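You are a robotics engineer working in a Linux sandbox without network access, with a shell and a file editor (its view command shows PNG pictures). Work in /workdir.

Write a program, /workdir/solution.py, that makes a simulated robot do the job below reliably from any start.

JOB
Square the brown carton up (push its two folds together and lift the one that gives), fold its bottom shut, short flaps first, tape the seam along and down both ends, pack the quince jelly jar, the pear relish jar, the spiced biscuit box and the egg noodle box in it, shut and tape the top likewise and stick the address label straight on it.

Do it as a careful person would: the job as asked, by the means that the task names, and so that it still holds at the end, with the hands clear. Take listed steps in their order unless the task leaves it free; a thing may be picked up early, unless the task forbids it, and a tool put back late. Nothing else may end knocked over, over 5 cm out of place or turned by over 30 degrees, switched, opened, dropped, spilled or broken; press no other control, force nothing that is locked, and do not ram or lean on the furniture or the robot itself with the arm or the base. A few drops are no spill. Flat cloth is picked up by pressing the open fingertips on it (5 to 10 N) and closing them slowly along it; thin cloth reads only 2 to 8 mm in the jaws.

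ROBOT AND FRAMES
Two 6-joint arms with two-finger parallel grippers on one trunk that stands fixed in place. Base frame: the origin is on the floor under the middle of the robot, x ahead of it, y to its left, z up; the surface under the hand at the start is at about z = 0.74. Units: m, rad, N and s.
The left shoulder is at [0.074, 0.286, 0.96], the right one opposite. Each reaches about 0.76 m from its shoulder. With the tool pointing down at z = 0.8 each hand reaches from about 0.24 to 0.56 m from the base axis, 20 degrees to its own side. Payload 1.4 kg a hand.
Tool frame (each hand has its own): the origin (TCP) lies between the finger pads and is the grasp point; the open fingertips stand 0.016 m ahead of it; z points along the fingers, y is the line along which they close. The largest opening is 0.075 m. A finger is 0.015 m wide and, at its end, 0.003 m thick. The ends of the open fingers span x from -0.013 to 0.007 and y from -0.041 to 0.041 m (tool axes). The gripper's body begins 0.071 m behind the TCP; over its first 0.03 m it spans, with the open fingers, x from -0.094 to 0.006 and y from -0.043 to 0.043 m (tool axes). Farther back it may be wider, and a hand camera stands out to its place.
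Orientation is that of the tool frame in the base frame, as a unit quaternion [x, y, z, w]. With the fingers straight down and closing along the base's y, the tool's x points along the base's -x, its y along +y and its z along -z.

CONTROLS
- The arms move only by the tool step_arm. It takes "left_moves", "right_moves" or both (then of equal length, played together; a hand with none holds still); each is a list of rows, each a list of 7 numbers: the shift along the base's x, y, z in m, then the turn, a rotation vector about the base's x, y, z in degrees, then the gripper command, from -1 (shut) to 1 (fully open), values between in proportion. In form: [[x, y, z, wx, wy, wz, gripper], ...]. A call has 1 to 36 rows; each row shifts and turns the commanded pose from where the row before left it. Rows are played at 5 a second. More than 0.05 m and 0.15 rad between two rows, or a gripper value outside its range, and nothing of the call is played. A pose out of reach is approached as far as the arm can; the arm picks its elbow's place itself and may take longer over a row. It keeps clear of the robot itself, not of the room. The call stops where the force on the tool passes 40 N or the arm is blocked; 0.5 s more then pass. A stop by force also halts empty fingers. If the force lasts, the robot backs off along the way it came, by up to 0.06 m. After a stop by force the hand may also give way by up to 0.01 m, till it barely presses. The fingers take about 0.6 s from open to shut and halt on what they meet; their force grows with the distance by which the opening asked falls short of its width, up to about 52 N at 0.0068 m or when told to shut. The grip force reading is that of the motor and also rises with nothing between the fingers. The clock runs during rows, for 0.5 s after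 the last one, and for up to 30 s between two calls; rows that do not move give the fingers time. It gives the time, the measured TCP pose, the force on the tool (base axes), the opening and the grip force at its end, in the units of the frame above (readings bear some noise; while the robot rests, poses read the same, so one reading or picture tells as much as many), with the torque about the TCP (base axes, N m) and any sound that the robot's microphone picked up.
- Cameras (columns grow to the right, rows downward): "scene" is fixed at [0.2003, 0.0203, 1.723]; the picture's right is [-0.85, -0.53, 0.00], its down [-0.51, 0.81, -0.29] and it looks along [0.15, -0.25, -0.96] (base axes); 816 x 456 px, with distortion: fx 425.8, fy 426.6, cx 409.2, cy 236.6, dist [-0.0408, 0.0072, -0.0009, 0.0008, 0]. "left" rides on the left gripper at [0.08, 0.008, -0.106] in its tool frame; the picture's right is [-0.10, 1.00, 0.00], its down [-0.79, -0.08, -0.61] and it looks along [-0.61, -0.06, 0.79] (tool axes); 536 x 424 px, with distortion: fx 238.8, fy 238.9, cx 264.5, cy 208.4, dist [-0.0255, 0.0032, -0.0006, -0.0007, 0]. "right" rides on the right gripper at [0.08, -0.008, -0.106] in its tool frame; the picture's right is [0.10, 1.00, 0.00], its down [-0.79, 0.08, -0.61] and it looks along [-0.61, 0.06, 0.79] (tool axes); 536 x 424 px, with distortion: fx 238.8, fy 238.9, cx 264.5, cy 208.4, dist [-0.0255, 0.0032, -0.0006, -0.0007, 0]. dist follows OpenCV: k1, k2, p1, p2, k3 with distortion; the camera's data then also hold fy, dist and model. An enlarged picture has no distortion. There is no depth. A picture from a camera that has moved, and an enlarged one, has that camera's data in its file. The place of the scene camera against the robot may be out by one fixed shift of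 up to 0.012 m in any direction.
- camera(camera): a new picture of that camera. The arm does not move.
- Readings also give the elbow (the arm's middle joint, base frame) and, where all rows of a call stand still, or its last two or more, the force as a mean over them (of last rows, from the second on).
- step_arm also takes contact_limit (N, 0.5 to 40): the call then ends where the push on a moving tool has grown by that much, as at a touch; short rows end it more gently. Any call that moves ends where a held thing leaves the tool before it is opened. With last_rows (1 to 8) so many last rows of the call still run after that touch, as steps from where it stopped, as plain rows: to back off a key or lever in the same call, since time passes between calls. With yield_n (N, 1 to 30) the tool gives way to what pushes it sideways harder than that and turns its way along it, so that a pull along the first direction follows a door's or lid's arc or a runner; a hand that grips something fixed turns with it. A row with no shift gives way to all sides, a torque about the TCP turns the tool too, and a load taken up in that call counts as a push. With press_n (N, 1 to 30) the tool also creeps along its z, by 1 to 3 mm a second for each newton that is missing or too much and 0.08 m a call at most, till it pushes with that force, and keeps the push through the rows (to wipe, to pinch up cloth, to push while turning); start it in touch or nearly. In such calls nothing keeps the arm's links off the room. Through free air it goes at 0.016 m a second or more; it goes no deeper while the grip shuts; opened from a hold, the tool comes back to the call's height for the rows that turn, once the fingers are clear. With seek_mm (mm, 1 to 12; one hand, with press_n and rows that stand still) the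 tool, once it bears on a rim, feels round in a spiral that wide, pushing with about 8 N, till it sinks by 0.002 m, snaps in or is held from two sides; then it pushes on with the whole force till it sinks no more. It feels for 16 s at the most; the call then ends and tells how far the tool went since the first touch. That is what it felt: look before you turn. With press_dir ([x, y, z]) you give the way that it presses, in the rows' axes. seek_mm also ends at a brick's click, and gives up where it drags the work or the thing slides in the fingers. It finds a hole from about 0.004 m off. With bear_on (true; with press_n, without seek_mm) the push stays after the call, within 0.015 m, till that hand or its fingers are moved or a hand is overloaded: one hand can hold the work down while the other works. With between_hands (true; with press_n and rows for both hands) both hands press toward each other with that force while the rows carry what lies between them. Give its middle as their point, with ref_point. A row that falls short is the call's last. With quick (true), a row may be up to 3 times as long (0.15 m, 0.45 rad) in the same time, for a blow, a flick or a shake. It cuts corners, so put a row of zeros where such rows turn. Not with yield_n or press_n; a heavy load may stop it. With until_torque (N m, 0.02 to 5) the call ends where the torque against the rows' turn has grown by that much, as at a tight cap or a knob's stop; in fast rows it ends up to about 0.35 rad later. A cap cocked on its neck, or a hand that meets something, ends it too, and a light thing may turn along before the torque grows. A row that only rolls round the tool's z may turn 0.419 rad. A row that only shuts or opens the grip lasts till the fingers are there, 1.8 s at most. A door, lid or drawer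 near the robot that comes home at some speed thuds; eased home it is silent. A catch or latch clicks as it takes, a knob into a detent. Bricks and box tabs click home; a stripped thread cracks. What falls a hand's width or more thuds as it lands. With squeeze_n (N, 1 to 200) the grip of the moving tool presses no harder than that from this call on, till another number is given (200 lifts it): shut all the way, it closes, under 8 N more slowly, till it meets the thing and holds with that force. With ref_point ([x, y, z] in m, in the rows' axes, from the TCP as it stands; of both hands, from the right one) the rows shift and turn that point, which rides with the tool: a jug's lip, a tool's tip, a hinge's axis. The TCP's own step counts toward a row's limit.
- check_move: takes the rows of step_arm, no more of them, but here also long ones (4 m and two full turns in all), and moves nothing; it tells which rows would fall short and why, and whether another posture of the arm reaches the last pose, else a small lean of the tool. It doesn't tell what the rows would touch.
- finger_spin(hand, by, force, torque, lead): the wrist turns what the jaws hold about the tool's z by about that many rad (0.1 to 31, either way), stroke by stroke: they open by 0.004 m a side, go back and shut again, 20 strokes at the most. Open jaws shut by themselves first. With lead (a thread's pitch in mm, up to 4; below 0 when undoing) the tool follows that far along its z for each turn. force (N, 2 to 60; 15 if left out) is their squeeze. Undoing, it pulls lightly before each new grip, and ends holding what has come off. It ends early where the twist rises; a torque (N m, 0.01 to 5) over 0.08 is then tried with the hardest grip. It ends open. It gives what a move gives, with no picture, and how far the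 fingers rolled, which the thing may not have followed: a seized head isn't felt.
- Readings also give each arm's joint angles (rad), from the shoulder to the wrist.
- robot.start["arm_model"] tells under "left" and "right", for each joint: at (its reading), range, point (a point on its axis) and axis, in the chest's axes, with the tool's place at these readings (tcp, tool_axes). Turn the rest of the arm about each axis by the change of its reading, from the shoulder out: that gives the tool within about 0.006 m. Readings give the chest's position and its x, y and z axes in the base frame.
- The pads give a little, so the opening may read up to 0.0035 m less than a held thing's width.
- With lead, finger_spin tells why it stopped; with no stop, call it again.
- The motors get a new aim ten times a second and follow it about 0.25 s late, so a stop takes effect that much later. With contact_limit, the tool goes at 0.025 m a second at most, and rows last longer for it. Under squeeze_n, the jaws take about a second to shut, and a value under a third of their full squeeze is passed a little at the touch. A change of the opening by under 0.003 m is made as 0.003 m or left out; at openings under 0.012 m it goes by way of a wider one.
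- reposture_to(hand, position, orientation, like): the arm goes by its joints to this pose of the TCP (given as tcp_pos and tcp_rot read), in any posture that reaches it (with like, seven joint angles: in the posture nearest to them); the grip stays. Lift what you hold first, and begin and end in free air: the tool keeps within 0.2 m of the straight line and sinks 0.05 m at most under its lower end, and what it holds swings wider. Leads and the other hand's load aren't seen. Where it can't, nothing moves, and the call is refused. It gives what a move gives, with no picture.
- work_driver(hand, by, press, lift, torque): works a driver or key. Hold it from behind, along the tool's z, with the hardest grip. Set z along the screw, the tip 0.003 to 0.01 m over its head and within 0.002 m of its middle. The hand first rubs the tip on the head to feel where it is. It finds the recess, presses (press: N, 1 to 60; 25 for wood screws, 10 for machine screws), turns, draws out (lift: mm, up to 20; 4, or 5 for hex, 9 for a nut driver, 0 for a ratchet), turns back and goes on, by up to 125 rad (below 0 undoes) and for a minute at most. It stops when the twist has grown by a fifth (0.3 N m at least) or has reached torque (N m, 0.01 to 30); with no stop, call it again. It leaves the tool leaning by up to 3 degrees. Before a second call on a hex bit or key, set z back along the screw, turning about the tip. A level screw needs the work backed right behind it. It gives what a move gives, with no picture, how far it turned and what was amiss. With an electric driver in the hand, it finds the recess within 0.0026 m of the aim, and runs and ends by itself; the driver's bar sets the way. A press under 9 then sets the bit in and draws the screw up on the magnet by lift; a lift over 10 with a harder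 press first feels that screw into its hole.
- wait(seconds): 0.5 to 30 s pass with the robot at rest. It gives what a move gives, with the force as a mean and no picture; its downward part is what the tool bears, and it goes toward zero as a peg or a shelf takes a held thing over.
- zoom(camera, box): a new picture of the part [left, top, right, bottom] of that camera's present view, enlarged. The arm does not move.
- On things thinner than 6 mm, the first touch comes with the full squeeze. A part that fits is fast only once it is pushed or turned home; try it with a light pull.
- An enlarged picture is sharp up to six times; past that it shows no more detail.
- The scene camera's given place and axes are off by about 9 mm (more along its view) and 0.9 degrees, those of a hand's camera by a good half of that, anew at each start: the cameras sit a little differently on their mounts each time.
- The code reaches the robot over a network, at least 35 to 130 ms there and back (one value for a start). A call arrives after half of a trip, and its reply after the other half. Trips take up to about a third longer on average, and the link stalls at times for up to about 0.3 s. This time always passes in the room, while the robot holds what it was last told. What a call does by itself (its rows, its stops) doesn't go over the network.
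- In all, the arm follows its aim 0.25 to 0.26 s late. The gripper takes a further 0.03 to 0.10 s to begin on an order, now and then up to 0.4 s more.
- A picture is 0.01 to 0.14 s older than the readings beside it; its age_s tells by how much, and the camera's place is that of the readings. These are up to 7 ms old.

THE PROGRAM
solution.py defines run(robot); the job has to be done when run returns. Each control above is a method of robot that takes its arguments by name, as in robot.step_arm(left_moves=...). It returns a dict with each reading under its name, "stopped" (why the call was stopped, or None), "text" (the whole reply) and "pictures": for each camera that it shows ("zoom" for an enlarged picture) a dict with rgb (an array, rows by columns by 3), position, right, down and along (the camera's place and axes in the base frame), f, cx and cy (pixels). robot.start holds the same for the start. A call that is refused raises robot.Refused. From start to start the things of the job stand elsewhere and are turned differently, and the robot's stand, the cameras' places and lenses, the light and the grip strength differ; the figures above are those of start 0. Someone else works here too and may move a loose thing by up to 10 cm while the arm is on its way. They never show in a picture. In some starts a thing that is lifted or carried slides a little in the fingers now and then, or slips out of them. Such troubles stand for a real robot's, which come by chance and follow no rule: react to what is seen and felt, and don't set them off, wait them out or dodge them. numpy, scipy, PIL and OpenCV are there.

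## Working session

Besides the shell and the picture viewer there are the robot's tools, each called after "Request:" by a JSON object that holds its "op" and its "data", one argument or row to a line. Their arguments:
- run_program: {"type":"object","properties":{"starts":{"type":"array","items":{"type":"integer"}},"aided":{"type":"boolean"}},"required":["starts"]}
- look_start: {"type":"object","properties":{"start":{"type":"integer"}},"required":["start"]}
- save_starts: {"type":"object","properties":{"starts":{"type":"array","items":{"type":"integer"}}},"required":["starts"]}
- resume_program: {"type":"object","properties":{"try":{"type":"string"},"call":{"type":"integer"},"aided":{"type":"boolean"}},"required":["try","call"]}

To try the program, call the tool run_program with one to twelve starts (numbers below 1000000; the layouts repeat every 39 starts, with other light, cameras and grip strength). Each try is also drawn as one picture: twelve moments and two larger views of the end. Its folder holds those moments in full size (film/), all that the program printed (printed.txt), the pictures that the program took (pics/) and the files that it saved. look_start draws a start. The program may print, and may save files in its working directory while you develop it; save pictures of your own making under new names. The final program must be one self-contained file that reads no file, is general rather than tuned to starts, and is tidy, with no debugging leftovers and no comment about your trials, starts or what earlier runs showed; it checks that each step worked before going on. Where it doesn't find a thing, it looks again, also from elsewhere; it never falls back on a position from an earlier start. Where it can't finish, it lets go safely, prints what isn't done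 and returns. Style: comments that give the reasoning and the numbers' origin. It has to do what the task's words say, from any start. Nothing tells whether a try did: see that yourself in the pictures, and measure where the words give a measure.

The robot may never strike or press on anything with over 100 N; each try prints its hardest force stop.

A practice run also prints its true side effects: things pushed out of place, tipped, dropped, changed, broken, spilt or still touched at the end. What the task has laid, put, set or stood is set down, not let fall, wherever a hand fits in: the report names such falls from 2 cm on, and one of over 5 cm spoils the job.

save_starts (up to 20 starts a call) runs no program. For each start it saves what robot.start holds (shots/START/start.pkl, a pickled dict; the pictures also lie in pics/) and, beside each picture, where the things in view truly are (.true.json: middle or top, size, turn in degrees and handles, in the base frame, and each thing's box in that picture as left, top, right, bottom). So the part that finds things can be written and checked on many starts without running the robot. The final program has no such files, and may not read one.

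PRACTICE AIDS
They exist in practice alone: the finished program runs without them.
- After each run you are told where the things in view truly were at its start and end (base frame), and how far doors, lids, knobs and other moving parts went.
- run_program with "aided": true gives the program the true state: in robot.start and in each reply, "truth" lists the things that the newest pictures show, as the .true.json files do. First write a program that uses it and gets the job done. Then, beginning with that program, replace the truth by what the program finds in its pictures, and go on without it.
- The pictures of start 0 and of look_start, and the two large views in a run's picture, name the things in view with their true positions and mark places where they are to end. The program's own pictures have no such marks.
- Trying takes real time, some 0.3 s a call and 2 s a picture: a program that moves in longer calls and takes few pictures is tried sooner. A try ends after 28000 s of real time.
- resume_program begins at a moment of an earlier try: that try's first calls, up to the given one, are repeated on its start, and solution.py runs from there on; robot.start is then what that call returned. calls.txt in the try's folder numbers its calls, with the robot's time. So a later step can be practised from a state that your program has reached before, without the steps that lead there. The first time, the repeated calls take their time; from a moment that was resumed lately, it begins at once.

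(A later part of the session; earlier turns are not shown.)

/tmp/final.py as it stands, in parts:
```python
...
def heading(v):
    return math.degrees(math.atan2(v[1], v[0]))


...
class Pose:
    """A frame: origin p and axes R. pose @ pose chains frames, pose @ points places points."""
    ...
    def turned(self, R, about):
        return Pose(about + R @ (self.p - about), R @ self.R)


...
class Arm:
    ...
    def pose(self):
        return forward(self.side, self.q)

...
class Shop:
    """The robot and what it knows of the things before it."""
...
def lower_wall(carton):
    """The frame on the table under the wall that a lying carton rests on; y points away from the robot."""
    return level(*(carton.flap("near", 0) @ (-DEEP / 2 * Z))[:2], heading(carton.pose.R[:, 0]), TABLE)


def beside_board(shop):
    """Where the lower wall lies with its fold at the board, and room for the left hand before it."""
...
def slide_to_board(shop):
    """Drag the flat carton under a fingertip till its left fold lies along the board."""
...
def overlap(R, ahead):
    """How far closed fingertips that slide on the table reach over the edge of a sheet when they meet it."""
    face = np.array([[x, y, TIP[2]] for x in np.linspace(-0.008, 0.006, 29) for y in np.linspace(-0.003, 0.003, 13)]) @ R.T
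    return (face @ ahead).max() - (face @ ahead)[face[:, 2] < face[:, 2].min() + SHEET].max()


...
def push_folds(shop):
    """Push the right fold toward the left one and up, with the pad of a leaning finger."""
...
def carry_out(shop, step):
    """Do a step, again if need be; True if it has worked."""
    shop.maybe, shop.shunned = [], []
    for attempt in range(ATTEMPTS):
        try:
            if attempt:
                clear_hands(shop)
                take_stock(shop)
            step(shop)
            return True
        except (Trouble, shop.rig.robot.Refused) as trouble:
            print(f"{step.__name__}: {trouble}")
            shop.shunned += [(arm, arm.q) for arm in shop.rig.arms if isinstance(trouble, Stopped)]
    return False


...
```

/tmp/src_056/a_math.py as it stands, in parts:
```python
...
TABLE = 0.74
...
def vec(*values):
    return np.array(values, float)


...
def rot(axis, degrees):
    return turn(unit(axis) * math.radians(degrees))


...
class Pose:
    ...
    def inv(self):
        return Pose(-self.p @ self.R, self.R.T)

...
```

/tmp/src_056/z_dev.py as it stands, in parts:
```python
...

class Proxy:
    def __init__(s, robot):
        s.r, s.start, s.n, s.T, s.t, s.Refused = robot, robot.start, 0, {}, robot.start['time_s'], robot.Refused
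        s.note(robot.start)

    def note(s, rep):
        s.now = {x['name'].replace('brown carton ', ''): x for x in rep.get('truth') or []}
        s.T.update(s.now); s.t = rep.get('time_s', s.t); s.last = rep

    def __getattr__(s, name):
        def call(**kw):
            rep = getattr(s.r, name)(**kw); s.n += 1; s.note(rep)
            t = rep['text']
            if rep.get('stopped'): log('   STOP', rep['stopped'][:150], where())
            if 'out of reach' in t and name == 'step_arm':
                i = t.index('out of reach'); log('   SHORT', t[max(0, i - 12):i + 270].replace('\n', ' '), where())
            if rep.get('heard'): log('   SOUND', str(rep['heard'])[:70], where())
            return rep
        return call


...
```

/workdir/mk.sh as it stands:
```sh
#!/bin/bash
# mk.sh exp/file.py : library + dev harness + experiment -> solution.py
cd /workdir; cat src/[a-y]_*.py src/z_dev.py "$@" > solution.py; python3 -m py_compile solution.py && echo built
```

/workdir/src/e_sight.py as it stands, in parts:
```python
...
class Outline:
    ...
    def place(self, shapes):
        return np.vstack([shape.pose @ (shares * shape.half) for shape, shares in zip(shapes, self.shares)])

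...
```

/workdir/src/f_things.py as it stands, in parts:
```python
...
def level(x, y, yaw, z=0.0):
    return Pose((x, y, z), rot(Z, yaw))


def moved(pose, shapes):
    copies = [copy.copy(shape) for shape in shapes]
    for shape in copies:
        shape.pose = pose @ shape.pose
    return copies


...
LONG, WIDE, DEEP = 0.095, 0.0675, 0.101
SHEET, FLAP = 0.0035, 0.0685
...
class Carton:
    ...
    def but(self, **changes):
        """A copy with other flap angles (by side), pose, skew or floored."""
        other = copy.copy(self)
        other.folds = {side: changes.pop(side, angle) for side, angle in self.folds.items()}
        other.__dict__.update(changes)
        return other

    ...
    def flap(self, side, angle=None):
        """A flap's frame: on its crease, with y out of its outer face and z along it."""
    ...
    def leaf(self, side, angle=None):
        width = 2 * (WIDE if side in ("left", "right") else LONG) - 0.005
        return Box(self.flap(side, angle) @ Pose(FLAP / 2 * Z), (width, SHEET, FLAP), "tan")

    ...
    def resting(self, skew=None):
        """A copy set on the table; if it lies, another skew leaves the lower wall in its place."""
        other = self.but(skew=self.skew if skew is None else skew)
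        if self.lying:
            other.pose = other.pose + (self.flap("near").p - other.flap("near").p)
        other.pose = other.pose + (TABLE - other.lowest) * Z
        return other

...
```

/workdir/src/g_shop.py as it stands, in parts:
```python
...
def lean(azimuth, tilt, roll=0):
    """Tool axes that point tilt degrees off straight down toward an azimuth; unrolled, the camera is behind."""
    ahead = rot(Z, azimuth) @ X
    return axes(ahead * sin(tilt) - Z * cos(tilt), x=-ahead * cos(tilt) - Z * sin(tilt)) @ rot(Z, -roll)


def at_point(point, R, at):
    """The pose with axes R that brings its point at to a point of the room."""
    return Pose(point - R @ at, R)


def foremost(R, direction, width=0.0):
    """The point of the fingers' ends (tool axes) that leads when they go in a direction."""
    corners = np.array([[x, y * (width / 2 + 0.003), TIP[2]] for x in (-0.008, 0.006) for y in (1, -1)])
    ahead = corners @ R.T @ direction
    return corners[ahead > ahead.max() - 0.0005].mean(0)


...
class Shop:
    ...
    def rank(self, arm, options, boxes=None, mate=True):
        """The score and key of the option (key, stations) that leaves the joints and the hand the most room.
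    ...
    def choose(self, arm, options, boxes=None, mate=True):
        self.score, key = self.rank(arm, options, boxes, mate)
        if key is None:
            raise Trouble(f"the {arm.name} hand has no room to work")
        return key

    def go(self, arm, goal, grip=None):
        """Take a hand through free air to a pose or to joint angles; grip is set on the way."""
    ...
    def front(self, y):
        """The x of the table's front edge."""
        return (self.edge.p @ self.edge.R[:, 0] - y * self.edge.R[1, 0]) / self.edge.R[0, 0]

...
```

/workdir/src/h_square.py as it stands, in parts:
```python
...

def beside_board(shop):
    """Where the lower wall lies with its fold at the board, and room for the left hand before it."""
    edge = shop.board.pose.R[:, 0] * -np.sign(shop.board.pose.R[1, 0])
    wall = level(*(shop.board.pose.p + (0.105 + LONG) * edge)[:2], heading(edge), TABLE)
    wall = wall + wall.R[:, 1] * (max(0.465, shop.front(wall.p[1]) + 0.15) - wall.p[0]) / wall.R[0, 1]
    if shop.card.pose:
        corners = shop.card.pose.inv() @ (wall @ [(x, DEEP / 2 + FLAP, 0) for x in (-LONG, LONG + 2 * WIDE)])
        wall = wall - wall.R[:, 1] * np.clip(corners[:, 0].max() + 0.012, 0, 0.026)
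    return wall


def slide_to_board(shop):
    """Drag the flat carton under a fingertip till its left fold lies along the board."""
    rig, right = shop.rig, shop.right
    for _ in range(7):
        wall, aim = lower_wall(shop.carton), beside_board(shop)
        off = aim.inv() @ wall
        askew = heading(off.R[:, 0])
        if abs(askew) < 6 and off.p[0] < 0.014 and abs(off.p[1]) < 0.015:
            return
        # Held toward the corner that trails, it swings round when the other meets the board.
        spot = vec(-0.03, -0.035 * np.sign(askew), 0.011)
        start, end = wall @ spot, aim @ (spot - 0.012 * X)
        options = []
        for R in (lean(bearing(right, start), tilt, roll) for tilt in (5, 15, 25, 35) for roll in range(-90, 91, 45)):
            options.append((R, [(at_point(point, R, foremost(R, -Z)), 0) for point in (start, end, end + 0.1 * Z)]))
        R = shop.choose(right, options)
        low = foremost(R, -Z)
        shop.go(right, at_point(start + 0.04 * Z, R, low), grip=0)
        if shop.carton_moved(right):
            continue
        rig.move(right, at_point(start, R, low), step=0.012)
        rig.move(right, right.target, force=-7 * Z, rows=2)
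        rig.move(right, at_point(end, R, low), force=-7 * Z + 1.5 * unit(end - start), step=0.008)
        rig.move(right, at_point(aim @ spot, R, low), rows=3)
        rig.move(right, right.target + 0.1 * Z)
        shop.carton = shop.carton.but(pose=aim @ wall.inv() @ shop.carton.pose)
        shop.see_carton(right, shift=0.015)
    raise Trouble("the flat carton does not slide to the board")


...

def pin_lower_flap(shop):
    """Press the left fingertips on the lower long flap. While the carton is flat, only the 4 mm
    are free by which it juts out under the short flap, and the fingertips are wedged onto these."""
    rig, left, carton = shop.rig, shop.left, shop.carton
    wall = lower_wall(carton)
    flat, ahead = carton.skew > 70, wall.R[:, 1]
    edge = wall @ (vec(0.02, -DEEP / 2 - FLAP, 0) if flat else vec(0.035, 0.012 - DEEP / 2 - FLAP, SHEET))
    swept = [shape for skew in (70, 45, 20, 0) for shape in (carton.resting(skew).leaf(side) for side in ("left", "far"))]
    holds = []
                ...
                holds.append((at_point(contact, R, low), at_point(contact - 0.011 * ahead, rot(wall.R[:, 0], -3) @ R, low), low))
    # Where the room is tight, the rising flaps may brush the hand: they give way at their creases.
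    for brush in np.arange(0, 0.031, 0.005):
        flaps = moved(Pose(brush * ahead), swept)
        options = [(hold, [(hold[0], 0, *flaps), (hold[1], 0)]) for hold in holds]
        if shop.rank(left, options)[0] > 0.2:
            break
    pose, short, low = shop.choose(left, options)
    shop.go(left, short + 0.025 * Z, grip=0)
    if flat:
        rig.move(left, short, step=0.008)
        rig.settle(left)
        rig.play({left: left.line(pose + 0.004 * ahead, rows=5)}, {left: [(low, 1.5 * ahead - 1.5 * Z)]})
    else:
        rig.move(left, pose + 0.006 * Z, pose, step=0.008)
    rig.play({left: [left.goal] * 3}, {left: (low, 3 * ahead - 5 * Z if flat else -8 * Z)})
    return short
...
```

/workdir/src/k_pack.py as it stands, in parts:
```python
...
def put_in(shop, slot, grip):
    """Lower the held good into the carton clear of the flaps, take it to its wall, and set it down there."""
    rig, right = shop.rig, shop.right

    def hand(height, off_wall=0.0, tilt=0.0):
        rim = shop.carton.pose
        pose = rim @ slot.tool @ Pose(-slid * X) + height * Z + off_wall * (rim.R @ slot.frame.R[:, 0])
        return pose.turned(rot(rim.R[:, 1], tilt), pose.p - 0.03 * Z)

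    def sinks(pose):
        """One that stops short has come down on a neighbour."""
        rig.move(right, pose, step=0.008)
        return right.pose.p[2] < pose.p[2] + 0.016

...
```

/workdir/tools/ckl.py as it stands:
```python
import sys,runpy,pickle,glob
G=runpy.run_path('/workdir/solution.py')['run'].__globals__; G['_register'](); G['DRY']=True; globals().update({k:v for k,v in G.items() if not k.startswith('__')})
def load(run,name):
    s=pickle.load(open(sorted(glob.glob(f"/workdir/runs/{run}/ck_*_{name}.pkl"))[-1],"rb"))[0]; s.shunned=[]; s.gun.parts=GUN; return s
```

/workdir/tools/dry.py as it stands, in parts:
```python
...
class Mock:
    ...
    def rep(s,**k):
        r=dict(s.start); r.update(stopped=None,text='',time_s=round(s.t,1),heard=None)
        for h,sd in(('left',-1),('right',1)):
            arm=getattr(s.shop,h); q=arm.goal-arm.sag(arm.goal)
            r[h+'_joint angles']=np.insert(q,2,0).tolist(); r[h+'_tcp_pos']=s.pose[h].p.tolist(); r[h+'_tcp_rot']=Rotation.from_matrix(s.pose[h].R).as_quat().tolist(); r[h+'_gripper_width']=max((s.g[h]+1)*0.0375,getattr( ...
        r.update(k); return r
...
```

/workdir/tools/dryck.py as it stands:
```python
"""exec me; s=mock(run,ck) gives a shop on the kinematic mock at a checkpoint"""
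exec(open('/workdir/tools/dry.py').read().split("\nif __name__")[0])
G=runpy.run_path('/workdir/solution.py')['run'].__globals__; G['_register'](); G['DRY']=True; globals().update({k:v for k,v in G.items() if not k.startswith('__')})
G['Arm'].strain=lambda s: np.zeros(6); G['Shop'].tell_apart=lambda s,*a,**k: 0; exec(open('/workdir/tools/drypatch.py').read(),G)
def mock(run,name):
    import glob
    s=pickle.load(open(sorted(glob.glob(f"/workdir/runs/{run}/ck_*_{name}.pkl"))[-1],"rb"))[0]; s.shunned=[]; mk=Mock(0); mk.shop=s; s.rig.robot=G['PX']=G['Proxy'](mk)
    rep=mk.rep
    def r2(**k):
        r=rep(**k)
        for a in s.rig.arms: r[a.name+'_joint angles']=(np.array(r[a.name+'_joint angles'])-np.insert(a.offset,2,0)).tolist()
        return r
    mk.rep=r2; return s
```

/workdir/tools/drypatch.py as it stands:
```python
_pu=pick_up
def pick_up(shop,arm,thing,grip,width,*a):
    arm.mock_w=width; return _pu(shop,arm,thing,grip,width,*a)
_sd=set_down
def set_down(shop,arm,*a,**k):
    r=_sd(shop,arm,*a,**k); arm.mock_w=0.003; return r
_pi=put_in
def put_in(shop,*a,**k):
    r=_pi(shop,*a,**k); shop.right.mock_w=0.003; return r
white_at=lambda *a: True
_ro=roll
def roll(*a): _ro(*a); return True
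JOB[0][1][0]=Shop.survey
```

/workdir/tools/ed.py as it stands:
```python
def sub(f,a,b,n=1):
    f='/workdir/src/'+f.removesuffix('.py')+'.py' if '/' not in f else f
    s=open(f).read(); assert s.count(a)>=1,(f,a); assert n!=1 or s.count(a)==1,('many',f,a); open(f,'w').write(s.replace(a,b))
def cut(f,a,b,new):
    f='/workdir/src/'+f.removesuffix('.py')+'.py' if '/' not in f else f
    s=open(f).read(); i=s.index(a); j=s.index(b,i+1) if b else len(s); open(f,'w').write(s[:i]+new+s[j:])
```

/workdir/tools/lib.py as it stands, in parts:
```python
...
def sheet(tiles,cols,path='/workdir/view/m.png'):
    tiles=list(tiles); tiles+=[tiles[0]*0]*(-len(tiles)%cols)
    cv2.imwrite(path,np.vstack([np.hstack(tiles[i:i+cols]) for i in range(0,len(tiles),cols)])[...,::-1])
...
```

```bash
cd /workdir; export OMP_NUM_THREADS=1; python3 - <<'EOF'
exec(open('/workdir/tools/ed.py').read())
cut('h_square','def beside_board(shop):','def slide_to_board','''def beside_board(shop):
    """Where the lower wall lies with its fold at the board, and room for the left hand before it.

    If the card is in the way there, the carton is turned off the board's edge till it fits between
    the two; the board then backs its near corner, and the card keeps it from swinging round."""
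    edge = shop.board.pose.R[:, 0] * -np.sign(shop.board.pose.R[1, 0])
    along = level(*(shop.board.pose.p + (0.105 + LONG) * edge)[:2], heading(edge), TABLE)
    along = along + along.R[:, 1] * (max(0.465, shop.front(along.p[1]) + 0.15) - along.p[0]) / along.R[0, 1]

    def overrun(wall):
        corners = wall @ [(x, DEEP / 2 + FLAP, 0) for x in (-LONG, LONG + 2 * WIDE)]
        return (shop.card.pose.inv() @ corners)[:, 0].max() if shop.card.pose else -9

    if overrun(along) < 0.004:
        return along - along.R[:, 1] * max(0, overrun(along) + 0.012)
    walls = [along.turned(rot(Z, -by), along @ vec(-LONG, -DEEP / 2 - FLAP, 0)) for by in range(20)]
    wall = min(walls, key=lambda wall: abs(overrun(wall)))
    return wall - wall.R[:, 1] * max(0, overrun(wall))


''')
EOF
./mk.sh exp/s1.py; cat > /tmp/tp.py <<'EOF'
exec(open('/workdir/tools/dryck.py').read()); Mock.reposture_to=lambda s,**k: s.rep()
import glob
for run in sys.argv[1:]:
    s=mock(run,'survey'); w=beside_board(s); print(run,'edge',s.front(-0.2).round(3),'card',s.card.pose and s.card.place.round(3),'board',s.board.place.round(3),'wall',w.p.round(3),round(heading(w.R[:,0]),1))
    try: slide_to_board(s); push_folds(s)
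    except Exception as e: print(traceback.format_exc()[-300:])
EOF
python3 /tmp/tp.py 056_start50 055_start45 2>&1 | grep -v "NOTE\|slide_to"| cut -c1-220
cat > /tmp/tq.py <<'EOF'
exec(open('/workdir/tools/ckl.py').read())
seen={}
for f in sorted(glob.glob('/workdir/runs/05[2-6]*/ck_*_survey.pkl')):
    run=f.split('/')[3]; n=int(run.split('start')[1])%39
    try: s=load(run,'survey'); w=beside_board(s)
    except Exception as e: continue
    e=s.board.pose.R[:, 0] * -np.sign(s.board.pose.R[1, 0])
    c=w @ [(x, DEEP / 2 + FLAP, 0) for x in (-LONG, LONG + 2 * WIDE)]
    seen[n]=(round(w.p[0],3),round(w.p[1],2),round(heading(e)),round(heading(w.R[:,0])-heading(e)),round((s.card.pose.inv()@c)[:,0].max(),3) if s.card.pose else None)
for n in sorted(seen): print(n,*seen[n],end=' | ')
EOF
python3 /tmp/tq.py
```

```text
built
056_start50 edge 0.189 card [ 0.6   -0.325  2.5  ] board [  0.379   0.004 103.555] wall [ 0.455 -0.195  0.74 ] -82.4
choose r 1.40 #4/8 az=54 tilt=28 x=[-0.9 -0.1 -0.3] 0.0s  <push_folds:1659>
choose l -0.35 #131/374 az=-22 tilt=20 x=[ 0.9 -0.1  0.3] 0.1s s0:touch7 -0.004, s0:J6 0.01, s1:J6 0.03 <pin_lower_flap:1629>
055_start45 edge 0.315 card [ 0.71  -0.275 -3.   ] board [ 0.515  0.093 97.838] wall [ 0.467 -0.116  0.74 ] -82.2
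choose r 1.23 #6/8 az=44 tilt=36 x=[-0.9 -0.1 -0.5] 0.0s  <push_folds:1659>
choose l 1.16 #301/374 az=8 tilt=40 x=[-0.   1.   0.1] 0.2s  <pin_lower_flap:1629>
1 0.465 -0.01 -95 0 -0.082 | 2 0.469 -0.19 -99 0 -0.114 | 3 0.465 -0.15 -91 0 -0.037 | 4 0.463 -0.01 -91 0 -0.012 | 5 0.465 -0.06 -88 0 -0.074 | 6 0.467 -0.12 -82 0 -0.091 | 7 0.465 -0.07 -89 0 -0.038 | 9 0.465 -0.12 -86 0 -0.076 | 10 0.465 -0.02 -88 0 -0.087 | 11 0.455 -0.19 -76 -6 0.0 | 13 0.465 -0.08 -88 0 -0.077 | 15 0.465 -0.23 -92 0 -0.063 | 16 0.474 -0.22 -89 0 -0.102 | 18 0.446 -0.09 -91 -10 0.0 | 20 0.465 -0.06 -83 0 -0.027 | 23 0.454 -0.23 -90 0 -0.012 | 25 0.465 -0.06 -88 0 -0.08 | 28 0.465 -0.13 -96 0 -0.072 | 31 0.465 0.02 -94 0 -0.08 | 33 0.465 -0.15 -85 0 -0.028 | 36 0.465 -0.14 -94 0 -0.038 | 38 0.465 -0.2 -100 0 -0.028 | 
```

```bash
cd /workdir; export OMP_NUM_THREADS=1; python3 - <<'EOF'
exec(open('/workdir/tools/ed.py').read())
cut('h_square','def beside_board(shop):','def slide_to_board','''def beside_board(shop):
    """Where the lower wall lies with its fold at the board, and room for the left hand before it.

    If the card leaves too little of that, the carton is turned off the board's edge and goes as far
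    out as the card lets it. The board then backs its near corner, and the card keeps it from swinging."""
    edge = shop.board.pose.R[:, 0] * -np.sign(shop.board.pose.R[1, 0])
    along = level(*(shop.board.pose.p + (0.105 + LONG) * edge)[:2], heading(edge), TABLE)
    out = along.R[:, 1] / along.R[0, 1]
    along = along + out * (max(0.465, shop.front(along.p[1]) + 0.15) - along.p[0])

    def overrun(wall):
        corners = wall @ [(x, DEEP / 2 + FLAP, 0) for x in (-LONG, LONG + 2 * WIDE)]
        return (shop.card.pose.inv() @ corners)[:, 0].max() if shop.card.pose else -9

    def pin_room(wall):
        carton = shop.carton.but(pose=wall @ lower_wall(shop.carton).inv() @ shop.carton.pose)
        return shop.rank(shop.left, pin_options(shop, carton), mate=False)[0]

    if overrun(along) < -0.012:
        return along
    turned = [along.turned(rot(Z, -by), along @ vec(-LONG, -DEEP / 2 - FLAP, 0)) for by in (4, 8, 12, 16)]
    walls = [along - out * min(overrun(along) + 0.012, 0.026), *(wall - out * overrun(wall) for wall in turned)]
    return max(walls, key=lambda wall: min(0.2, pin_room(wall)))


''')
cut('h_square','def pin_lower_flap(shop):','    shop.go(left, short + 0.025','''def pin_options(shop, carton):
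    """The left hand's holds on the lower long flap. While the carton is flat, only the 4 mm are
    free by which that juts out under the short flap, and the fingertips are wedged onto these."""
    wall = lower_wall(carton)
    flat, ahead = carton.skew > 70, wall.R[:, 1]
    edge = wall @ (vec(0.02, -DEEP / 2 - FLAP, 0) if flat else vec(0.035, 0.012 - DEEP / 2 - FLAP, SHEET))
    swept = [shape for skew in (70, 45, 20, 0) for shape in (carton.resting(skew).leaf(side) for side in ("left", "far"))]
    holds = []
    for azimuth in range(-60, 11, 10):
        for R in (lean(heading(ahead) + azimuth, tilt, roll) for tilt in range(25, 61, 5) for roll in range(-180, 180, 5 if flat else 30)):
            # With its straight edge lowermost, a finger does not ride up onto the sheet.
            if not flat or R[2, 0] > 0 and 0.002 < overlap(R, ahead) < 0.0036:
                low = foremost(R, -Z)
                contact = edge - ahead * ((R @ (foremost(R, ahead) - low)) @ ahead - overlap(R, ahead))
                # Short of the edge the hand stands more upright, so that the wrist comes no nearer to the body.
                holds.append((at_point(contact, R, low), at_point(contact - 0.011 * ahead, rot(wall.R[:, 0], -3) @ R, low), low))
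    # Where the room is tight, the rising flaps may brush the hand: they give way at their creases.
    for brush in np.arange(0, 0.021, 0.005):
        flaps = moved(Pose(brush * ahead), swept)
        options = [(hold, [(hold[0], 0, *flaps), (hold[1], 0)]) for hold in holds]
        if shop.rank(shop.left, options, mate=False)[0] > 0.2:
            break
    return options


def pin_lower_flap(shop):
    """Press the left fingertips on the lower long flap, and return the pose from which they came."""
    rig, left = shop.rig, shop.left
    flat, ahead = shop.carton.skew > 70, lower_wall(shop.carton).R[:, 1]
    pose, short, low = shop.choose(left, pin_options(shop, shop.carton))
''')
sub('h_square','''    rig, right = shop.rig, shop.right
    for _ in range(7):
        wall, aim = lower_wall(shop.carton), beside_board(shop)
''','''    rig, right, aim = shop.rig, shop.right, beside_board(shop)
    for _ in range(7):
        wall = lower_wall(shop.carton)
''')
EOF
./mk.sh exp/s1.py; python3 /tmp/tp.py 056_start50 $(cd runs; ls -d 05[2-6]_start{18,57,96,23,62,101,4,43,82} 2>/dev/null) 2>&1 | grep -v "NOTE\|slide_to\|choose r"| cut -c1-220; grep -h "pin_lower" runs/05[2-6]_start{18,57,96,23,62,101}/log.txt 2>/dev/null| cut -c1-200
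```

```text
built
056_start50 edge 0.189 card [ 0.6   -0.325  2.5  ] board [  0.379   0.004 103.555] wall [ 0.474 -0.202  0.74 ] -88.4
choose l 0.43 #145/301 az=-18 tilt=30 x=[0.6 0.8 0.2] 0.1s s0:touch7 0.005, s1:J3 0.08, s0:J3 0.12 <pin_lower_flap:1640>
054_start57 edge 0.181 card [ 0.585 -0.165  1.5  ] board [ 0.375  0.13  88.802] wall [ 0.447 -0.071  0.74 ] -91.2
choose l 1.02 #226/301 az=-1 tilt=30 x=[0.3 0.9 0.2] 0.1s  <pin_lower_flap:1640>
055_start101 edge 0.177 card [ 0.585 -0.33  -0.5  ] board [ 0.391 -0.027 89.829] wall [ 0.454 -0.228  0.74 ] -90.2
choose l 0.44 #113/301 az=-30 tilt=35 x=[0.7 0.7 0.2] 0.1s s0:touch7 0.005, s0:mate 0.008, s0:touch-1 0.008 <pin_lower_flap:1640>
056_start82 edge 0.219 card [ 0.6   -0.075  1.5  ] board [ 0.418  0.19  88.529] wall [ 0.463 -0.012  0.74 ] -91.5
choose l 1.10 #230/301 az=-1 tilt=35 x=[0.3 0.9 0.2] 0.1s  <pin_lower_flap:1640>
[54 110s] choose l -0.05 #454/602 az=-1 tilt=30 x=[-0.2  1.  -0.1] 0.4s s0:touch3 -0.001, s0:touch5 0.002, s1:chest 0.004 <pin_lower_flap:1573>
[80 153s] choose l 0.36 #517/602 az=9 tilt=25 x=[0.3 0.9 0.2] 0.4s s1:chest 0.004, s0:touch3 0.005, s0:touch7 0.013 <pin_lower_flap:1573>
[64 117s] choose l 0.19 #235/602 az=-31 tilt=40 x=[-0.2  0.9 -0.5] 0.3s s0:touch5 0.002, s0:touch7 0.003, s1:chest 0.005 <pin_lower_flap:1572>
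[91 163s] choose l 0.19 #235/602 az=-31 tilt=40 x=[-0.2  0.9 -0.5] 0.3s s0:touch5 0.002, s0:touch7 0.003, s1:chest 0.006 <pin_lower_flap:1572>
[113 198s] choose l 0.62 #328/768 az=-31 tilt=40 x=[ 0.1  0.9 -0.3] 0.3s s0:touch3 0.007, s0:touch1 0.008, s1:chest 0.010 <pin_lower_flap:1572>
```

```bash
cd /workdir; export OMP_NUM_THREADS=1; python3 - <<'EOF'
exec(open('/workdir/tools/ed.py').read())
sub('h_square','''    for _ in range(7):
        wall = lower''','''    for tries in range(7):
        wall = lower''')
sub('h_square','if abs(askew) < 6 and off.p[0] < 0.014 and abs(off.p[1]) < 0.015:','if abs(askew) < 4 + tries and off.p[0] < 0.014 and abs(off.p[1]) < 0.008 + 0.003 * tries:')
EOF
cat src/b_rig.py; grep -n -A8 "def on_level" src/*.py
```

```text
# ---------------------------------------------------------------- driving the arms
# Each joint is a spring between its aim and its reading, with dry friction. These figures
# follow from how far the readings trail the aims under known loads. Leading the aim by
# torque / stiffness makes a hand rest where it is wanted and push with a chosen force.

STIFFNESS = vec(80, 80, 80, 10, 10, 10)  # N m / rad
FRICTION = vec(0.35, 0.75, 0.55, 0.06, 0.065, 0.047)  # N m
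FLEX = np.radians([0.05, 0.05, 0.08, 0.45, 0.45, 0.45])  # rad / N m, beyond what the motors read
PLAY = math.radians(0.26)  # slack of the first joint; weight takes up that of the others
WIDEST = 0.075


class Arm:
    """One arm. Poses and joint angles are true ones unless their name says read or aim."""

    def __init__(self, name):
        self.name, self.side = name, 1 if name == "right" else -1
        self.offset = np.zeros(6)  # true minus read joint angles, found by calibrate()
        self.mount = None  # the hand camera in tool axes
        self.carry(None)
        self.lead, self.trim, self.slack = np.zeros(6), np.zeros(6), 0.0
        self.aim = self.goal = self.grip = None
        self.source = self.girth = None  # where its load was picked up, and how wide it read
        self.pinch = None  # the flap that it holds, and the tool's pose in that flap's frame

    def carry(self, thing, hold=None):
        """Note what the hand holds, and that thing's frame in tool axes."""
        self.load, self.hold = thing, hold
        self.carried = [(hold @ thing.middle, -thing.weight * Z)] if thing else []
        self.held = placed(hold, thing.balls) if thing else np.zeros((0, 4))

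    def take_reading(self, reply):
        self.read = np.delete(np.array(reply[self.name + "_joint angles"], float), 2)
        self.read_pose = Pose(reply[self.name + "_tcp_pos"],
                              Rotation.from_quat(reply[self.name + "_tcp_rot"]).as_matrix())
        self.width = reply[self.name + "_gripper_width"]

    def sag(self, q):
        weight = own_weight(self.side, q) + joint_torques(self.side, q, self.carried)
        return FLEX * weight + vec(self.slack, 0, 0, 0, 0, 0)

    @property
    def q(self):
        return self.read + self.offset + self.sag(self.read) - FLEX * self.strain()

    @property
    def pose(self):
        return forward(self.side, self.q)

    @property
    def tip(self):
        return self.pose @ TIP

    @property
    def target(self):
        return forward(self.side, self.goal)

    def forget_aim(self):
        """After a stop the robot aims at where it stood, from where a load has since sunk."""
        self.aim = forward(self.side, self.read - joint_torques(self.side, self.read, self.carried) / STIFFNESS)
        self.lead, self.trim, self.push = np.zeros(6), np.zeros(6), np.zeros(6)
        self.goal, self.force, self.adrift = self.q, None, True
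        self.grip = 0 if self.load or self.width < 0.006 else self.width

    def room(self, q):
        """How far (rad) the nearest joint is from its end."""
        if q is None:
            return -9.0
        return min((q - self.offset - RANGE[:, 0]).min(), (RANGE[:, 1] - q + self.offset).min())

    def solve(self, pose):
        q = inverse(self.side, pose)
        if self.room(q) < -0.03:
            raise Trouble(f"the {self.name} hand cannot reach {np.round(pose.p, 2)}")
        return q

    def line(self, *poses, step=0.025, rows=1):
        """Joint angles, one set a row, along straight lines through the poses."""
        path, start = [], self.target
        for end in poses:
            count = math.ceil(max(rows, norm(end.p - start.p) / step, norm(rotvec(end.R @ start.R.T)) / (4 * step)))
            path += [self.solve(start.toward(end, k / count)) for k in range(1, count + 1)]
            start = end
        return path

    def aim_for(self, q, push):
        """The aim that brings the joints to q while they exert the torques push."""
        moved = q - self.goal
        self.lead = np.clip(self.lead + 8 * moved, -FRICTION / STIFFNESS, FRICTION / STIFFNESS)
        self.slack = float(np.clip(self.slack - moved[0], -PLAY, PLAY))
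        self.trim *= np.exp(-np.abs(moved) / 0.15)  # what held in one posture fades in the next
        if push.any() and not self.load:
            # The robot takes an arm for blocked whose aim, with all its leads, is 0.1 m ahead of it.
            push = push * min(1, 0.07 / norm(forward(self.side, q + push / STIFFNESS).p - forward(self.side, q).p))
        self.goal, self.push = q, push
        torques = push - joint_torques(self.side, q, self.carried)
        aim = q - self.offset - self.sag(q) + torques / STIFFNESS + FLEX * push + self.lead + self.trim
        return forward(self.side, np.clip(aim, RANGE[:, 0] + 0.004, RANGE[:, 1] - 0.004))

    def correct(self):
        """A joint that fell short gets more of a lead; one that overshot is led back."""
        error = self.goal - self.q
        error[np.abs(error) < 0.0006] = 0
        self.trim = np.clip(self.trim + error * (error * self.lead > 0), -0.04, 0.04)
        self.lead = np.where(error == 0, self.lead, np.sign(error) * FRICTION / STIFFNESS)

    def strain(self):
        """Torques that the joints exert on what the hand touches, from how far they trail."""
        aimed = inverse(self.side, self.aim)
        trail = np.zeros(6) if aimed is None else aimed - self.read - self.lead - self.trim
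        return trail * STIFFNESS + joint_torques(self.side, self.read, self.carried)

    def felt(self, at=TIP):
        """The force that the hand exerts at a point given in tool axes."""
        points, spins, tool = chain(self.side, self.q)
        levers = np.cross(spins, tool @ at - points)
        return np.linalg.lstsq(levers / FRICTION[:, None], self.strain() / FRICTION, rcond=None)[0]


class Rig:
    """The robot: plays paths of true joint angles and takes pictures with true camera poses."""

    def __init__(self, robot):
        self.robot = robot
        self.left, self.right = self.arms = Arm("left"), Arm("right")
        for arm in self.arms:
            arm.take_reading(robot.start)
            arm.forget_aim()
            arm.adrift = False
            arm.mount = arm.read_pose.inv() @ View(robot.start["pictures"][arm.name]).pose
        self.lenses = {name: View(robot.start["pictures"][name]) for name in ("scene", "left", "right")}
        self.scene_error = Pose()
        self.heard = ""  # the sounds of the last path

    def play(self, paths, forces=None, grips=None, **options):
        """Play {arm: path} together.

        forces maps an arm to the (point in tool axes, force) that it exerts at the path's end,
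        or to a list of these, one a row. grips maps an arm to its opening (m) at the end."""
        count = max(map(len, paths.values()))
        tracks = {}
        for arm, path in paths.items():
            force, push0, grip0 = (forces or {}).get(arm), arm.push, arm.grip
            arm.grip = (grips or {}).get(arm, grip0)
            tracks[arm] = [(arm.aim, grip0)]
            for k in range(count):
                q, share = path[min(k, len(path) - 1)], (k + 1) / count
                if isinstance(force, list):
                    push = joint_torques(arm.side, q, [force[min(k, len(force) - 1)]])
                else:
                    push = (1 - share) * push0 + share * joint_torques(arm.side, q, [force] if force else [])
                tracks[arm].append((arm.aim_for(q, push), grip0 + share * (arm.grip - grip0)))
            arm.aim, arm.force = tracks[arm][-1][0], force[-1] if isinstance(force, list) else force
        rows, self.heard = {arm: [] for arm in paths}, ""
        for k in range(count):
            steps = {arm: (t[k + 1][0].p - t[k][0].p, rotvec(t[k + 1][0].R @ t[k][0].R.T))
                     for arm, t in tracks.items()}
            # A row may be 0.05 m and 0.15 rad long at the most.
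            parts = max(1 + int(max(norm(shift) / 0.048, norm(spin) / 0.145)) for shift, spin in steps.values())
            for arm, (shift, spin) in steps.items():
                grip = min(1.0, max(-1.0, 2 * tracks[arm][k + 1][1] / WIDEST - 1))
                rows[arm] += [[*(shift / parts).tolist(), *np.degrees(spin / parts).tolist(), float(grip)]] * parts
        for first in range(0, len(next(iter(rows.values()))), 36):
            moves = {arm.name + "_moves": r[first:first + 36] for arm, r in rows.items()}
            reply = self.robot.step_arm(**moves, **options)
            self.heard += str(reply.get("heard") or "")
            for arm in self.arms:
                arm.take_reading(reply)
            if reply["stopped"] or "out of reach" in reply["text"]:
                for arm in self.arms if reply["stopped"] else paths:
                    arm.forget_aim()
                raise Stopped(reply["stopped"] or "a pose was out of reach")

    def take_aim(self, arm):
        """Rows are steps from the robot's aim, which a stop leaves only roughly known. A move by the joints sets it anew."""
        try:
            reply = self.robot.reposture_to(hand=arm.name, position=arm.aim.p.tolist(), like=np.insert(arm.read, 2, 0).tolist(),
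                                            orientation=Rotation.from_matrix(arm.aim.R).as_quat().tolist())
        except self.robot.Refused:
            return
        for each in self.arms:
            each.take_reading(reply)
        arm.adrift = False
        log('   AIM', arm.name, (arm.strain() / FRICTION).round(1), reply['text'][:100].replace('\n', ' '))

    def move(self, arm, *poses, force=None, grip=None, step=0.025, rows=1, **options):
        """Straight lines of one hand; force is exerted at the fingertips."""
        self.play({arm: arm.line(*poses, step=step, rows=rows)}, None if force is None else {arm: (TIP, force)},
                  None if grip is None else {arm: grip}, **options)

    def settle(self, *arms, within=0.0012):
        """Work off what friction or a springy load has left between the goal and the hand."""
        for _ in range(3):
            off = [arm for arm in arms if norm(arm.pose.p - arm.target.p) > within]
            if not off:
                return
            for arm in off:
                arm.correct()
            self.play({arm: [arm.goal] * 2 for arm in off}, {arm: arm.force for arm in off})

    def aimed(self, view, arm):
        """The view with its camera's true pose and with the arms that may hide things in it."""
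        view.pose = arm.pose @ arm.mount if arm else self.scene_error @ view.pose
        view.postures = [(each, each.q - each.offset, each.width) for each in self.arms]
        return view

    def preview(self, arm=None):
        """A camera as it stands now, to tell what a picture would take in."""
        return self.aimed(copy.copy(self.lenses[arm.name if arm else "scene"]), arm)

    def look(self, arm=None, box=None):
        """A picture by a hand's camera or, with no arm, the scene's; enlarged if box is given."""
        name = arm.name if arm else "scene"
        if box is None:
            reply = self.robot.camera(camera=name)
        else:
            reply, name = self.robot.zoom(camera=name, box=[int(round(b)) for b in box]), "zoom"
        return self.aimed(View(reply["pictures"][name], arm), arm)


def joint_line(side, start, end, step=0.035):
    """Joint angles, one set a row, on the straight way in joint space; eased at both ends."""
    probes = [forward(side, start + (end - start) * k / 8) for k in range(9)]
    length = sum(max(norm(a.p - b.p), norm(rotvec(a.R @ b.R.T)) / 3.6) for a, b in zip(probes, probes[1:]))
    count = math.ceil(length / step) + 2
    speeds = np.minimum(1, np.minimum(np.arange(count) + 1, count - np.arange(count)) / 2.5)
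    return [start + (end - start) * share for share in np.cumsum(speeds) / speeds.sum()]


# ---------------------------------------------------------------- pictures

class View:
    """A picture with its camera's pose (x right, y down, z along) and lens."""

    def __init__(self, picture, arm=None):
        self.rgb, self.arm = np.ascontiguousarray(picture["rgb"]), arm
        U, _, W = np.linalg.svd(np.column_stack([picture["right"], picture["down"], picture["along"]]))
        self.pose = Pose(picture["position"], U @ W)
        self.f = picture["f"]
        self.K = np.array([[self.f, 0, picture["cx"]], [0, picture.get("fy", self.f), picture["cy"]], [0, 0, 1]])
        self.dist = np.array(picture.get("dist", np.zeros(5)), float)
        self.size = self.rgb.shape[1::-1]
        self.postures = []
        if arm:
            self.q = arm.q - arm.offset

    def blockers(self):
        """Balls round the arms, grown to close the gaps between them."""
        balls = np.vstack([part for arm, q, width in self.postures for part in arm_balls(arm, q + arm.offset, width)])
        balls[:, 3] += 0.006
        return balls[np.linalg.norm(balls[:, :3] - self.pose.p, axis=1) > balls[:, 3] + 0.012]

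    def project(self, points):
        """Pixels of base-frame points; far outside the picture for points that it cannot show."""
        c = (np.asarray(points, float) - self.pose.p) @ self.pose.R
        x, y = c[..., 0] / np.maximum(c[..., 2], 1e-3), c[..., 1] / np.maximum(c[..., 2], 1e-3)
        k1, k2, p1, p2, k3 = self.dist
        r2 = np.minimum(x * x + y * y, 3.0)  # the lens model holds within the field of view only
        radial = 1 + r2 * (k1 + r2 * (k2 + r2 * k3))
        xc, yc = np.clip(x, -2, 2), np.clip(y, -2, 2)
        u = x * radial + 2 * p1 * xc * yc + p2 * (r2 + 2 * xc * xc)
        v = y * radial + 2 * p2 * xc * yc + p1 * (r2 + 2 * yc * yc)
        return np.stack([self.K[0, 0] * u + self.K[0, 2], self.K[1, 1] * v + self.K[1, 2]], -1)

    def sight(self, pixels):
        """Lines of sight through pixels in the camera's axes, with z = 1."""
        flat = cv2.undistortPoints(np.asarray(pixels, float).reshape(-1, 1, 2), self.K, self.dist).reshape(-1, 2)
        return np.column_stack([flat, np.ones(len(flat))])

    def on_level(self, pixels, z):
        rays = self.sight(pixels) @ self.pose.R.T
        return self.pose.p + rays * ((z - self.pose.p[2]) / rays[:, 2])[:, None]
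src/b_rig.py:273:    def on_level(self, pixels, z):
src/b_rig.py-274-        rays = self.sight(pixels) @ self.pose.R.T
src/b_rig.py-275-        return self.pose.p + rays * ((z - self.pose.p[2]) / rays[:, 2])[:, None]
```

```bash
cd /workdir; export OMP_NUM_THREADS=1; python3 - <<'EOF'
import re
s=open('src/b_rig.py').read()
a=s.index('\n    def felt(self'); b=s.index('\n\nclass Rig'); felt=s[a:b]; s=s[:a]+s[b:]
a=s.index('\n    def on_level'); s=s[:a]
open('src/b_rig.py','w').write(s)
z=open('src/z_dev.py').read()
felt='\n'.join(l[4:] for l in felt.split('\n'))
z=z.replace("class Proxy:",felt.strip()+"\nArm.felt = felt\n\n\nclass Proxy:",1)
open('src/z_dev.py','w').write(z)
exec(open('/workdir/tools/ed.py').read())
sub('m_job','except (Trouble, shop.rig.robot.Refused) as trouble:','except Exception as trouble:  # a Trouble, a refused call, or a state that the step has no answer to')
EOF
./mk.sh exp/s1.py; cp solution.py /tmp/dev.py; python3 tools/mkfinal.py /tmp/final.py; timeout 500 python3 tools/dry.py 11 18 23 13; 
cat > /tmp/dryfinal.py <<'EOF'
import os,sys
open('/tmp/final_dry.py','w').write(open('/tmp/final.py').read()+'''
SCORES=[]
def _see(self,*a,**k):
    self.carton=(k.get('guesses') or [self.carton])[0]; return self.carton
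Shop.see_carton=_see; Shop.find=lambda *a: True; Shop.see_held=lambda *a: True
''')
EOF
python3 /tmp/dryfinal.py; SOL=/tmp/final_dry.py python3 tools/dry.py -v 7 | tail
```

```text
built
unused globals: []
stored only: []
unused locals edges {'eye'}
2889 lines; longest 151
ok 4 of 4 time 1184
<pin_lower_flap:1630 push_folds:1669> median 0.8 worst 0.44(23) 0.52(11) 1.08(18) 1.12(13)
<take_flap:1738 take_short:1807> median 0.76 worst 0.09(11) 0.09(13) 0.09(18) 0.09(23) 0.68(11)
<press_shorts:1917 fold_shut:1976> median 0.58 worst 0.39(11) 0.58(11) 0.58(13) 0.58(13) 0.58(18)
<take_flap:1738 fold_long:1951> median 1.0 worst 0.47(11) 0.66(18) 0.66(23) 0.74(23) 0.91(18)
<choose_both:2303 swivel:2331> median 1.09 worst 0.83(23) 1.0(11) 1.03(11) 1.03(23) 1.03(23)
<choose_both:2303 lay_over:2409> median 1.08 worst 0.73(11) 1.04(23) 1.13(18) 1.32(13)
relay median 0.8 worst 0.8(11) 0.8(11) 0.8(11) 0.8(13) 0.8(13)
label median 1.07 worst 0.76(23) 1.06(11) 1.08(13) 1.08(18)
The job is done.
ok 1 of 1 time 1203
```

```bash
cd /workdir; rm -rf /tmp/src_057; cp -r src /tmp/src_057; python3 tools/mkfinal.py; cp solution.py /tmp/final_057.py; python3 -m py_compile solution.py && echo ok
```

```text
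unused globals: []
stored only: []
unused locals edges {'eye'}
2889 lines; longest 151
ok
```

Request:
{"op": "run_program", "data": {
  "starts": [200,201,202,203,204,205,206,207,208,209,210,211]
}}

```text
start 200: the program ran to its end; ended at 1774 s after 1036 calls; force stops 0; side effects: none; picture: runs/057_start200/film.png
truly, at the start (base frame, m): brown carton middle [0.483, -0.117, 0.742], turned -84.0 degrees; quince jelly jar middle [0.356, 0.187, 0.782], turned -86.0 degrees; brown carton inside top [0.439, -0.122, 0.811], turned -84.0 degrees; pear relish jar middle [0.362, 0.091, 0.782], turned -86.0 degrees; spiced biscuit box middle [0.44, 0.196, 0.776], turned -86.0 degrees; egg noodle box middle [0.447, 0.086, 0.781], turned -86.0 degrees; address label middle [0.563, 0.151, 0.823], turned -86.0 degrees; brown carton left bottom flap middle [0.399, -0.099, 0.748], turned to 0.0 degrees (shut 90.0, open 0.0); brown carton front bottom flap middle [0.398, -0.127, 0.742], turned to 0.0 degrees (shut 90.0, open 0.0); brown carton left wall middle [0.48, -0.09, 0.748], turned to 2.0 degrees (shut 90.0, open 0.0); brown carton back bottom flap middle [0.413, -0.261, 0.75], turned to 0.0 degrees (shut 90.0, open 0.0); brown carton back wall middle [0.497, -0.252, 0.75], turned to 178.0 degrees (shut 90.0, open 0.0); brown carton left top flap middle [0.561, -0.081, 0.748], turned to 0.0 degrees (shut 90.0, open 0.0); brown carton front top flap middle [0.567, -0.108, 0.742], turned to 0.0 degrees (shut 90.0, open 0.0); parts board middle [0.489, 0.147, 0.744], turned -86.0 degrees; brown carton back top flap middle [0.582, -0.242, 0.75], turned to 0.0 degrees (shut 90.0, open 0.0)
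truly, at the end (base frame, m): brown carton middle [0.499, -0.164, 0.792], turned -85.0 degrees; quince jelly jar middle [0.465, -0.126, 0.781], turned -64.0 degrees; address label middle [0.424, -0.173, 0.845], turned -174.0 degrees; brown carton right top flap middle [0.436, -0.233, 0.839], turned to 89.7 degrees (shut 90.0, open 0.0); brown carton right wall middle [0.439, -0.267, 0.792], turned to 89.8 degrees (shut 90.0, open 0.0); blue tape gun middle [0.484, -0.432, 0.777], turned 0.0 degrees; parts board middle [0.487, -0.434, 0.744], turned -89.0 degrees; brown carton back top flap middle [0.395, -0.174, 0.843], turned to 90.0 degrees (shut 90.0, open 0.0); brown carton back wall middle [0.361, -0.177, 0.792], turned to 90.2 degrees (shut 90.0, open 0.0)
truly, parts that move: brown carton left bottom flap turns from 90 (shut) to 0 (open) degrees: 0 at the start, 0 to 96.3 on the way, 89.6 at the end; brown carton front bottom flap turns from 90 (shut) to 0 (open) degrees: 0 at the start, -0.4 to 90.3 on the way, 90 at the end; brown carton left wall turns from 90 (shut) to 0 (open) degrees: 2 at the start, 2 to 135 on the way, 89.8 at the end; brown carton back bottom flap turns from 90 (shut) to 0 (open) degrees: 0 at the start, -1.3 to 90.1 on the way, 90 at the end; brown carton back wall turns from 90 (shut) to 0 (open) degrees: 178 at the start, 45 to 178 on the way, 90.2 at the end; brown carton left top flap turns from 90 (shut) to 0 (open) degrees: 0 at the start, -1.6 to 94.6 on the way, 89.7 at the end; brown carton front top flap turns from 90 (shut) to 0 (open) degrees: 0 at the start, -0.1 to 90.3 on the way, 90 at the end; brown carton back top flap turns from 90 (shut) to 0 (open) degrees: 0 at the start, -0.6 to 90.1 on the way, 90 at the end
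take_label: the label is out of reach
The job is done.

start 201: the program ran to its end; ended at 1265 s after 762 calls; force stops 0; side effects: none; picture: runs/057_start201/film.png
truly, at the start (base frame, m): brown carton middle [0.496, -0.149, 0.742], turned -93.0 degrees; quince jelly jar middle [0.663, 0.072, 0.782], turned 99.0 degrees; brown carton inside top [0.451, -0.146, 0.811], turned -93.0 degrees; pear relish jar middle [0.649, 0.167, 0.782], turned 99.0 degrees; spiced biscuit box middle [0.58, 0.055, 0.776], turned 99.0 degrees; egg noodle box middle [0.563, 0.163, 0.781], turned 99.0 degrees; address label middle [0.454, 0.088, 0.823], turned 99.0 degrees; label feeder middle [0.428, 0.084, 0.785], turned 99.0 degrees; brown carton left bottom flap middle [0.416, -0.117, 0.748], turned to 0.0 degrees (shut 90.0, open 0.0); brown carton front bottom flap middle [0.411, -0.144, 0.742], turned to 0.0 degrees (shut 90.0, open 0.0); brown carton back bottom flap middle [0.404, -0.279, 0.75], turned to 0.0 degrees (shut 90.0, open 0.0); brown carton left wall middle [0.497, -0.121, 0.748], turned to 2.0 degrees (shut 90.0, open 0.0); brown carton back wall middle [0.489, -0.283, 0.75], turned to 178.0 degrees (shut 90.0, open 0.0); parts board middle [0.528, 0.099, 0.744], turned 99.0 degrees; brown carton left top flap middle [0.578, -0.125, 0.748], turned to 0.0 degrees (shut 90.0, open 0.0); brown carton front top flap middle [0.581, -0.153, 0.742], turned to 0.0 degrees (shut 90.0, open 0.0)
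truly, at the end (base frame, m): brown carton middle [0.41, -0.164, 0.792], turned 12.0 degrees; quince jelly jar middle [0.516, -0.104, 0.765], turned -59.0 degrees; brown carton inside top [0.425, -0.232, 0.748], turned 12.0 degrees; pear relish jar middle [0.396, -0.277, 0.781], turned -109.0 degrees; spiced biscuit box middle [0.469, -0.25, 0.775], turned 103.0 degrees; egg noodle box middle [0.447, -0.183, 0.78], turned 13.0 degrees; address label middle [0.453, 0.089, 0.823], turned 99.0 degrees; brown carton left top flap middle [0.331, -0.252, 0.874], turned to -0.1 degrees (shut 90.0, open 0.0); brown carton back top flap middle [0.441, -0.299, 0.877], turned to 0.8 degrees (shut 90.0, open 0.0); brown carton left wall middle [0.331, -0.252, 0.792], turned to 89.0 degrees (shut 90.0, open 0.0); blue tape gun middle [0.453, -0.514, 0.777], turned 55.0 degrees; brown carton back wall middle [0.441, -0.299, 0.792], turned to 91.0 degrees (shut 90.0, open 0.0); brown carton left bottom flap middle [0.364, -0.244, 0.745], turned to 89.7 degrees (shut 90.0, open 0.0); brown carton front top flap middle [0.41, -0.165, 0.877], turned to 1.5 degrees (shut 90.0, open 0.0); brown carton back bottom flap middle [0.434, -0.265, 0.742], turned to 90.1 degrees (shut 90.0, open 0.0); parts board middle [0.528, -0.477, 0.744], turned -93.0 degrees
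truly, parts that move: brown carton left bottom flap turns from 90 (shut) to 0 (open) degrees: 0 at the start, -0.1 to 95.9 on the way, 89.7 at the end; brown carton front bottom flap turns from 90 (shut) to 0 (open) degrees: 0 at the start, -0.7 to 90.3 on the way, 90.1 at the end; brown carton back bottom flap turns from 90 (shut) to 0 (open) degrees: 0 at the start, -2 to 90.3 on the way, 90.1 at the end; brown carton left wall turns from 90 (shut) to 0 (open) degrees: 2 at the start, 2 to 135 on the way, 89 at the end; brown carton back wall turns from 90 (shut) to 0 (open) degrees: 178 at the start, 45 to 178 on the way, 91 at the end; brown carton left top flap turns from 90 (shut) to 0 (open) degrees: 0 at the start, -0.1 to 0 on the way, -0.1 at the end; brown carton front top flap turns from 90 (shut) to 0 (open) degrees: 0 at the start, 0 to 2 on the way, 1.5 at the end; brown carton back top flap turns from 90 (shut) to 0 (open) degrees: 0 at the start, -0.5 to 10.8 on the way, 0.8 at the end
pack_next: stopped in row 1 (right hand): the held thing left the tool; the commanded pose is now the measured one
pack_next: the goods are not all packed
pack_next: the goods are not all packed
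pack_next: the goods are not all packed
pack_next: the goods are not all packed
pack_next: the goods are not all packed
pack_next: the goods are not all packed
Not done: pack the goods; fold its top shut; tape its top; put the tape gun back; stick the label on; take the hands away

start 202: the program ran to its end; ended at 1752 s after 1023 calls; force stops 0; side effects: none; picture: runs/057_start202/film.png
truly, at the start (base frame, m): brown carton middle [0.419, -0.125, 0.742], turned -85.0 degrees; quince jelly jar middle [0.312, 0.181, 0.782], turned -88.0 degrees; brown carton inside top [0.375, -0.129, 0.811], turned -85.0 degrees; pear relish jar middle [0.315, 0.085, 0.782], turned -88.0 degrees; spiced biscuit box middle [0.396, 0.188, 0.776], turned -88.0 degrees; egg noodle box middle [0.4, 0.078, 0.781], turned -88.0 degrees; address label middle [0.518, 0.14, 0.823], turned -88.0 degrees; brown carton left bottom flap middle [0.336, -0.105, 0.748], turned to 0.0 degrees (shut 90.0, open 0.0); brown carton front bottom flap middle [0.335, -0.133, 0.742], turned to 0.0 degrees (shut 90.0, open 0.0); brown carton left wall middle [0.417, -0.098, 0.748], turned to 2.0 degrees (shut 90.0, open 0.0); brown carton back bottom flap middle [0.348, -0.268, 0.75], turned to 0.0 degrees (shut 90.0, open 0.0); parts board middle [0.443, 0.137, 0.744], turned -88.0 degrees; brown carton back wall middle [0.432, -0.259, 0.75], turned to 178.0 degrees (shut 90.0, open 0.0); brown carton left top flap middle [0.498, -0.09, 0.748], turned to 0.0 degrees (shut 90.0, open 0.0); brown carton front top flap middle [0.504, -0.117, 0.742], turned to 0.0 degrees (shut 90.0, open 0.0); label feeder middle [0.544, 0.141, 0.785], turned -88.0 degrees
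truly, at the end (base frame, m): brown carton middle [0.496, -0.17, 0.792], turned -92.0 degrees; pear relish jar middle [0.389, -0.13, 0.781], turned -91.0 degrees; address label middle [0.428, -0.169, 0.845], turned -180.0 degrees; blue tape gun middle [0.436, -0.506, 0.777], turned 0.0 degrees; parts board middle [0.439, -0.506, 0.744], turned -89.0 degrees; brown carton right top flap middle [0.423, -0.234, 0.839], turned to 89.9 degrees (shut 90.0, open 0.0); brown carton right wall middle [0.424, -0.268, 0.792], turned to 87.1 degrees (shut 90.0, open 0.0); brown carton back top flap middle [0.392, -0.173, 0.843], turned to 90.2 degrees (shut 90.0, open 0.0); brown carton back wall middle [0.357, -0.172, 0.792], turned to 92.9 degrees (shut 90.0, open 0.0)
truly, parts that move: brown carton left bottom flap turns from 90 (shut) to 0 (open) degrees: 0 at the start, 0 to 99.5 on the way, 89.6 at the end; brown carton front bottom flap turns from 90 (shut) to 0 (open) degrees: 0 at the start, -2.3 to 90.3 on the way, 90 at the end; brown carton left wall turns from 90 (shut) to 0 (open) degrees: 2 at the start, 2 to 135 on the way, 87.1 at the end; brown carton back bottom flap turns from 90 (shut) to 0 (open) degrees: 0 at the start, -2.6 to 90.3 on the way, 90 at the end; brown carton back wall turns from 90 (shut) to 0 (open) degrees: 178 at the start, 45 to 178 on the way, 92.9 at the end; brown carton left top flap turns from 90 (shut) to 0 (open) degrees: 0 at the start, -2.9 to 94.8 on the way, 89.9 at the end; brown carton front top flap turns from 90 (shut) to 0 (open) degrees: 0 at the start, -1.4 to 90.3 on the way, 90.2 at the end; brown carton back top flap turns from 90 (shut) to 0 (open) degrees: 0 at the start, -0.7 to 90.3 on the way, 90.2 at the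 end
The job is done.

start 203: the program ran to its end; ended at 1527 s after 949 calls; force stops 0; side effects: none; picture: runs/057_start203/film.png
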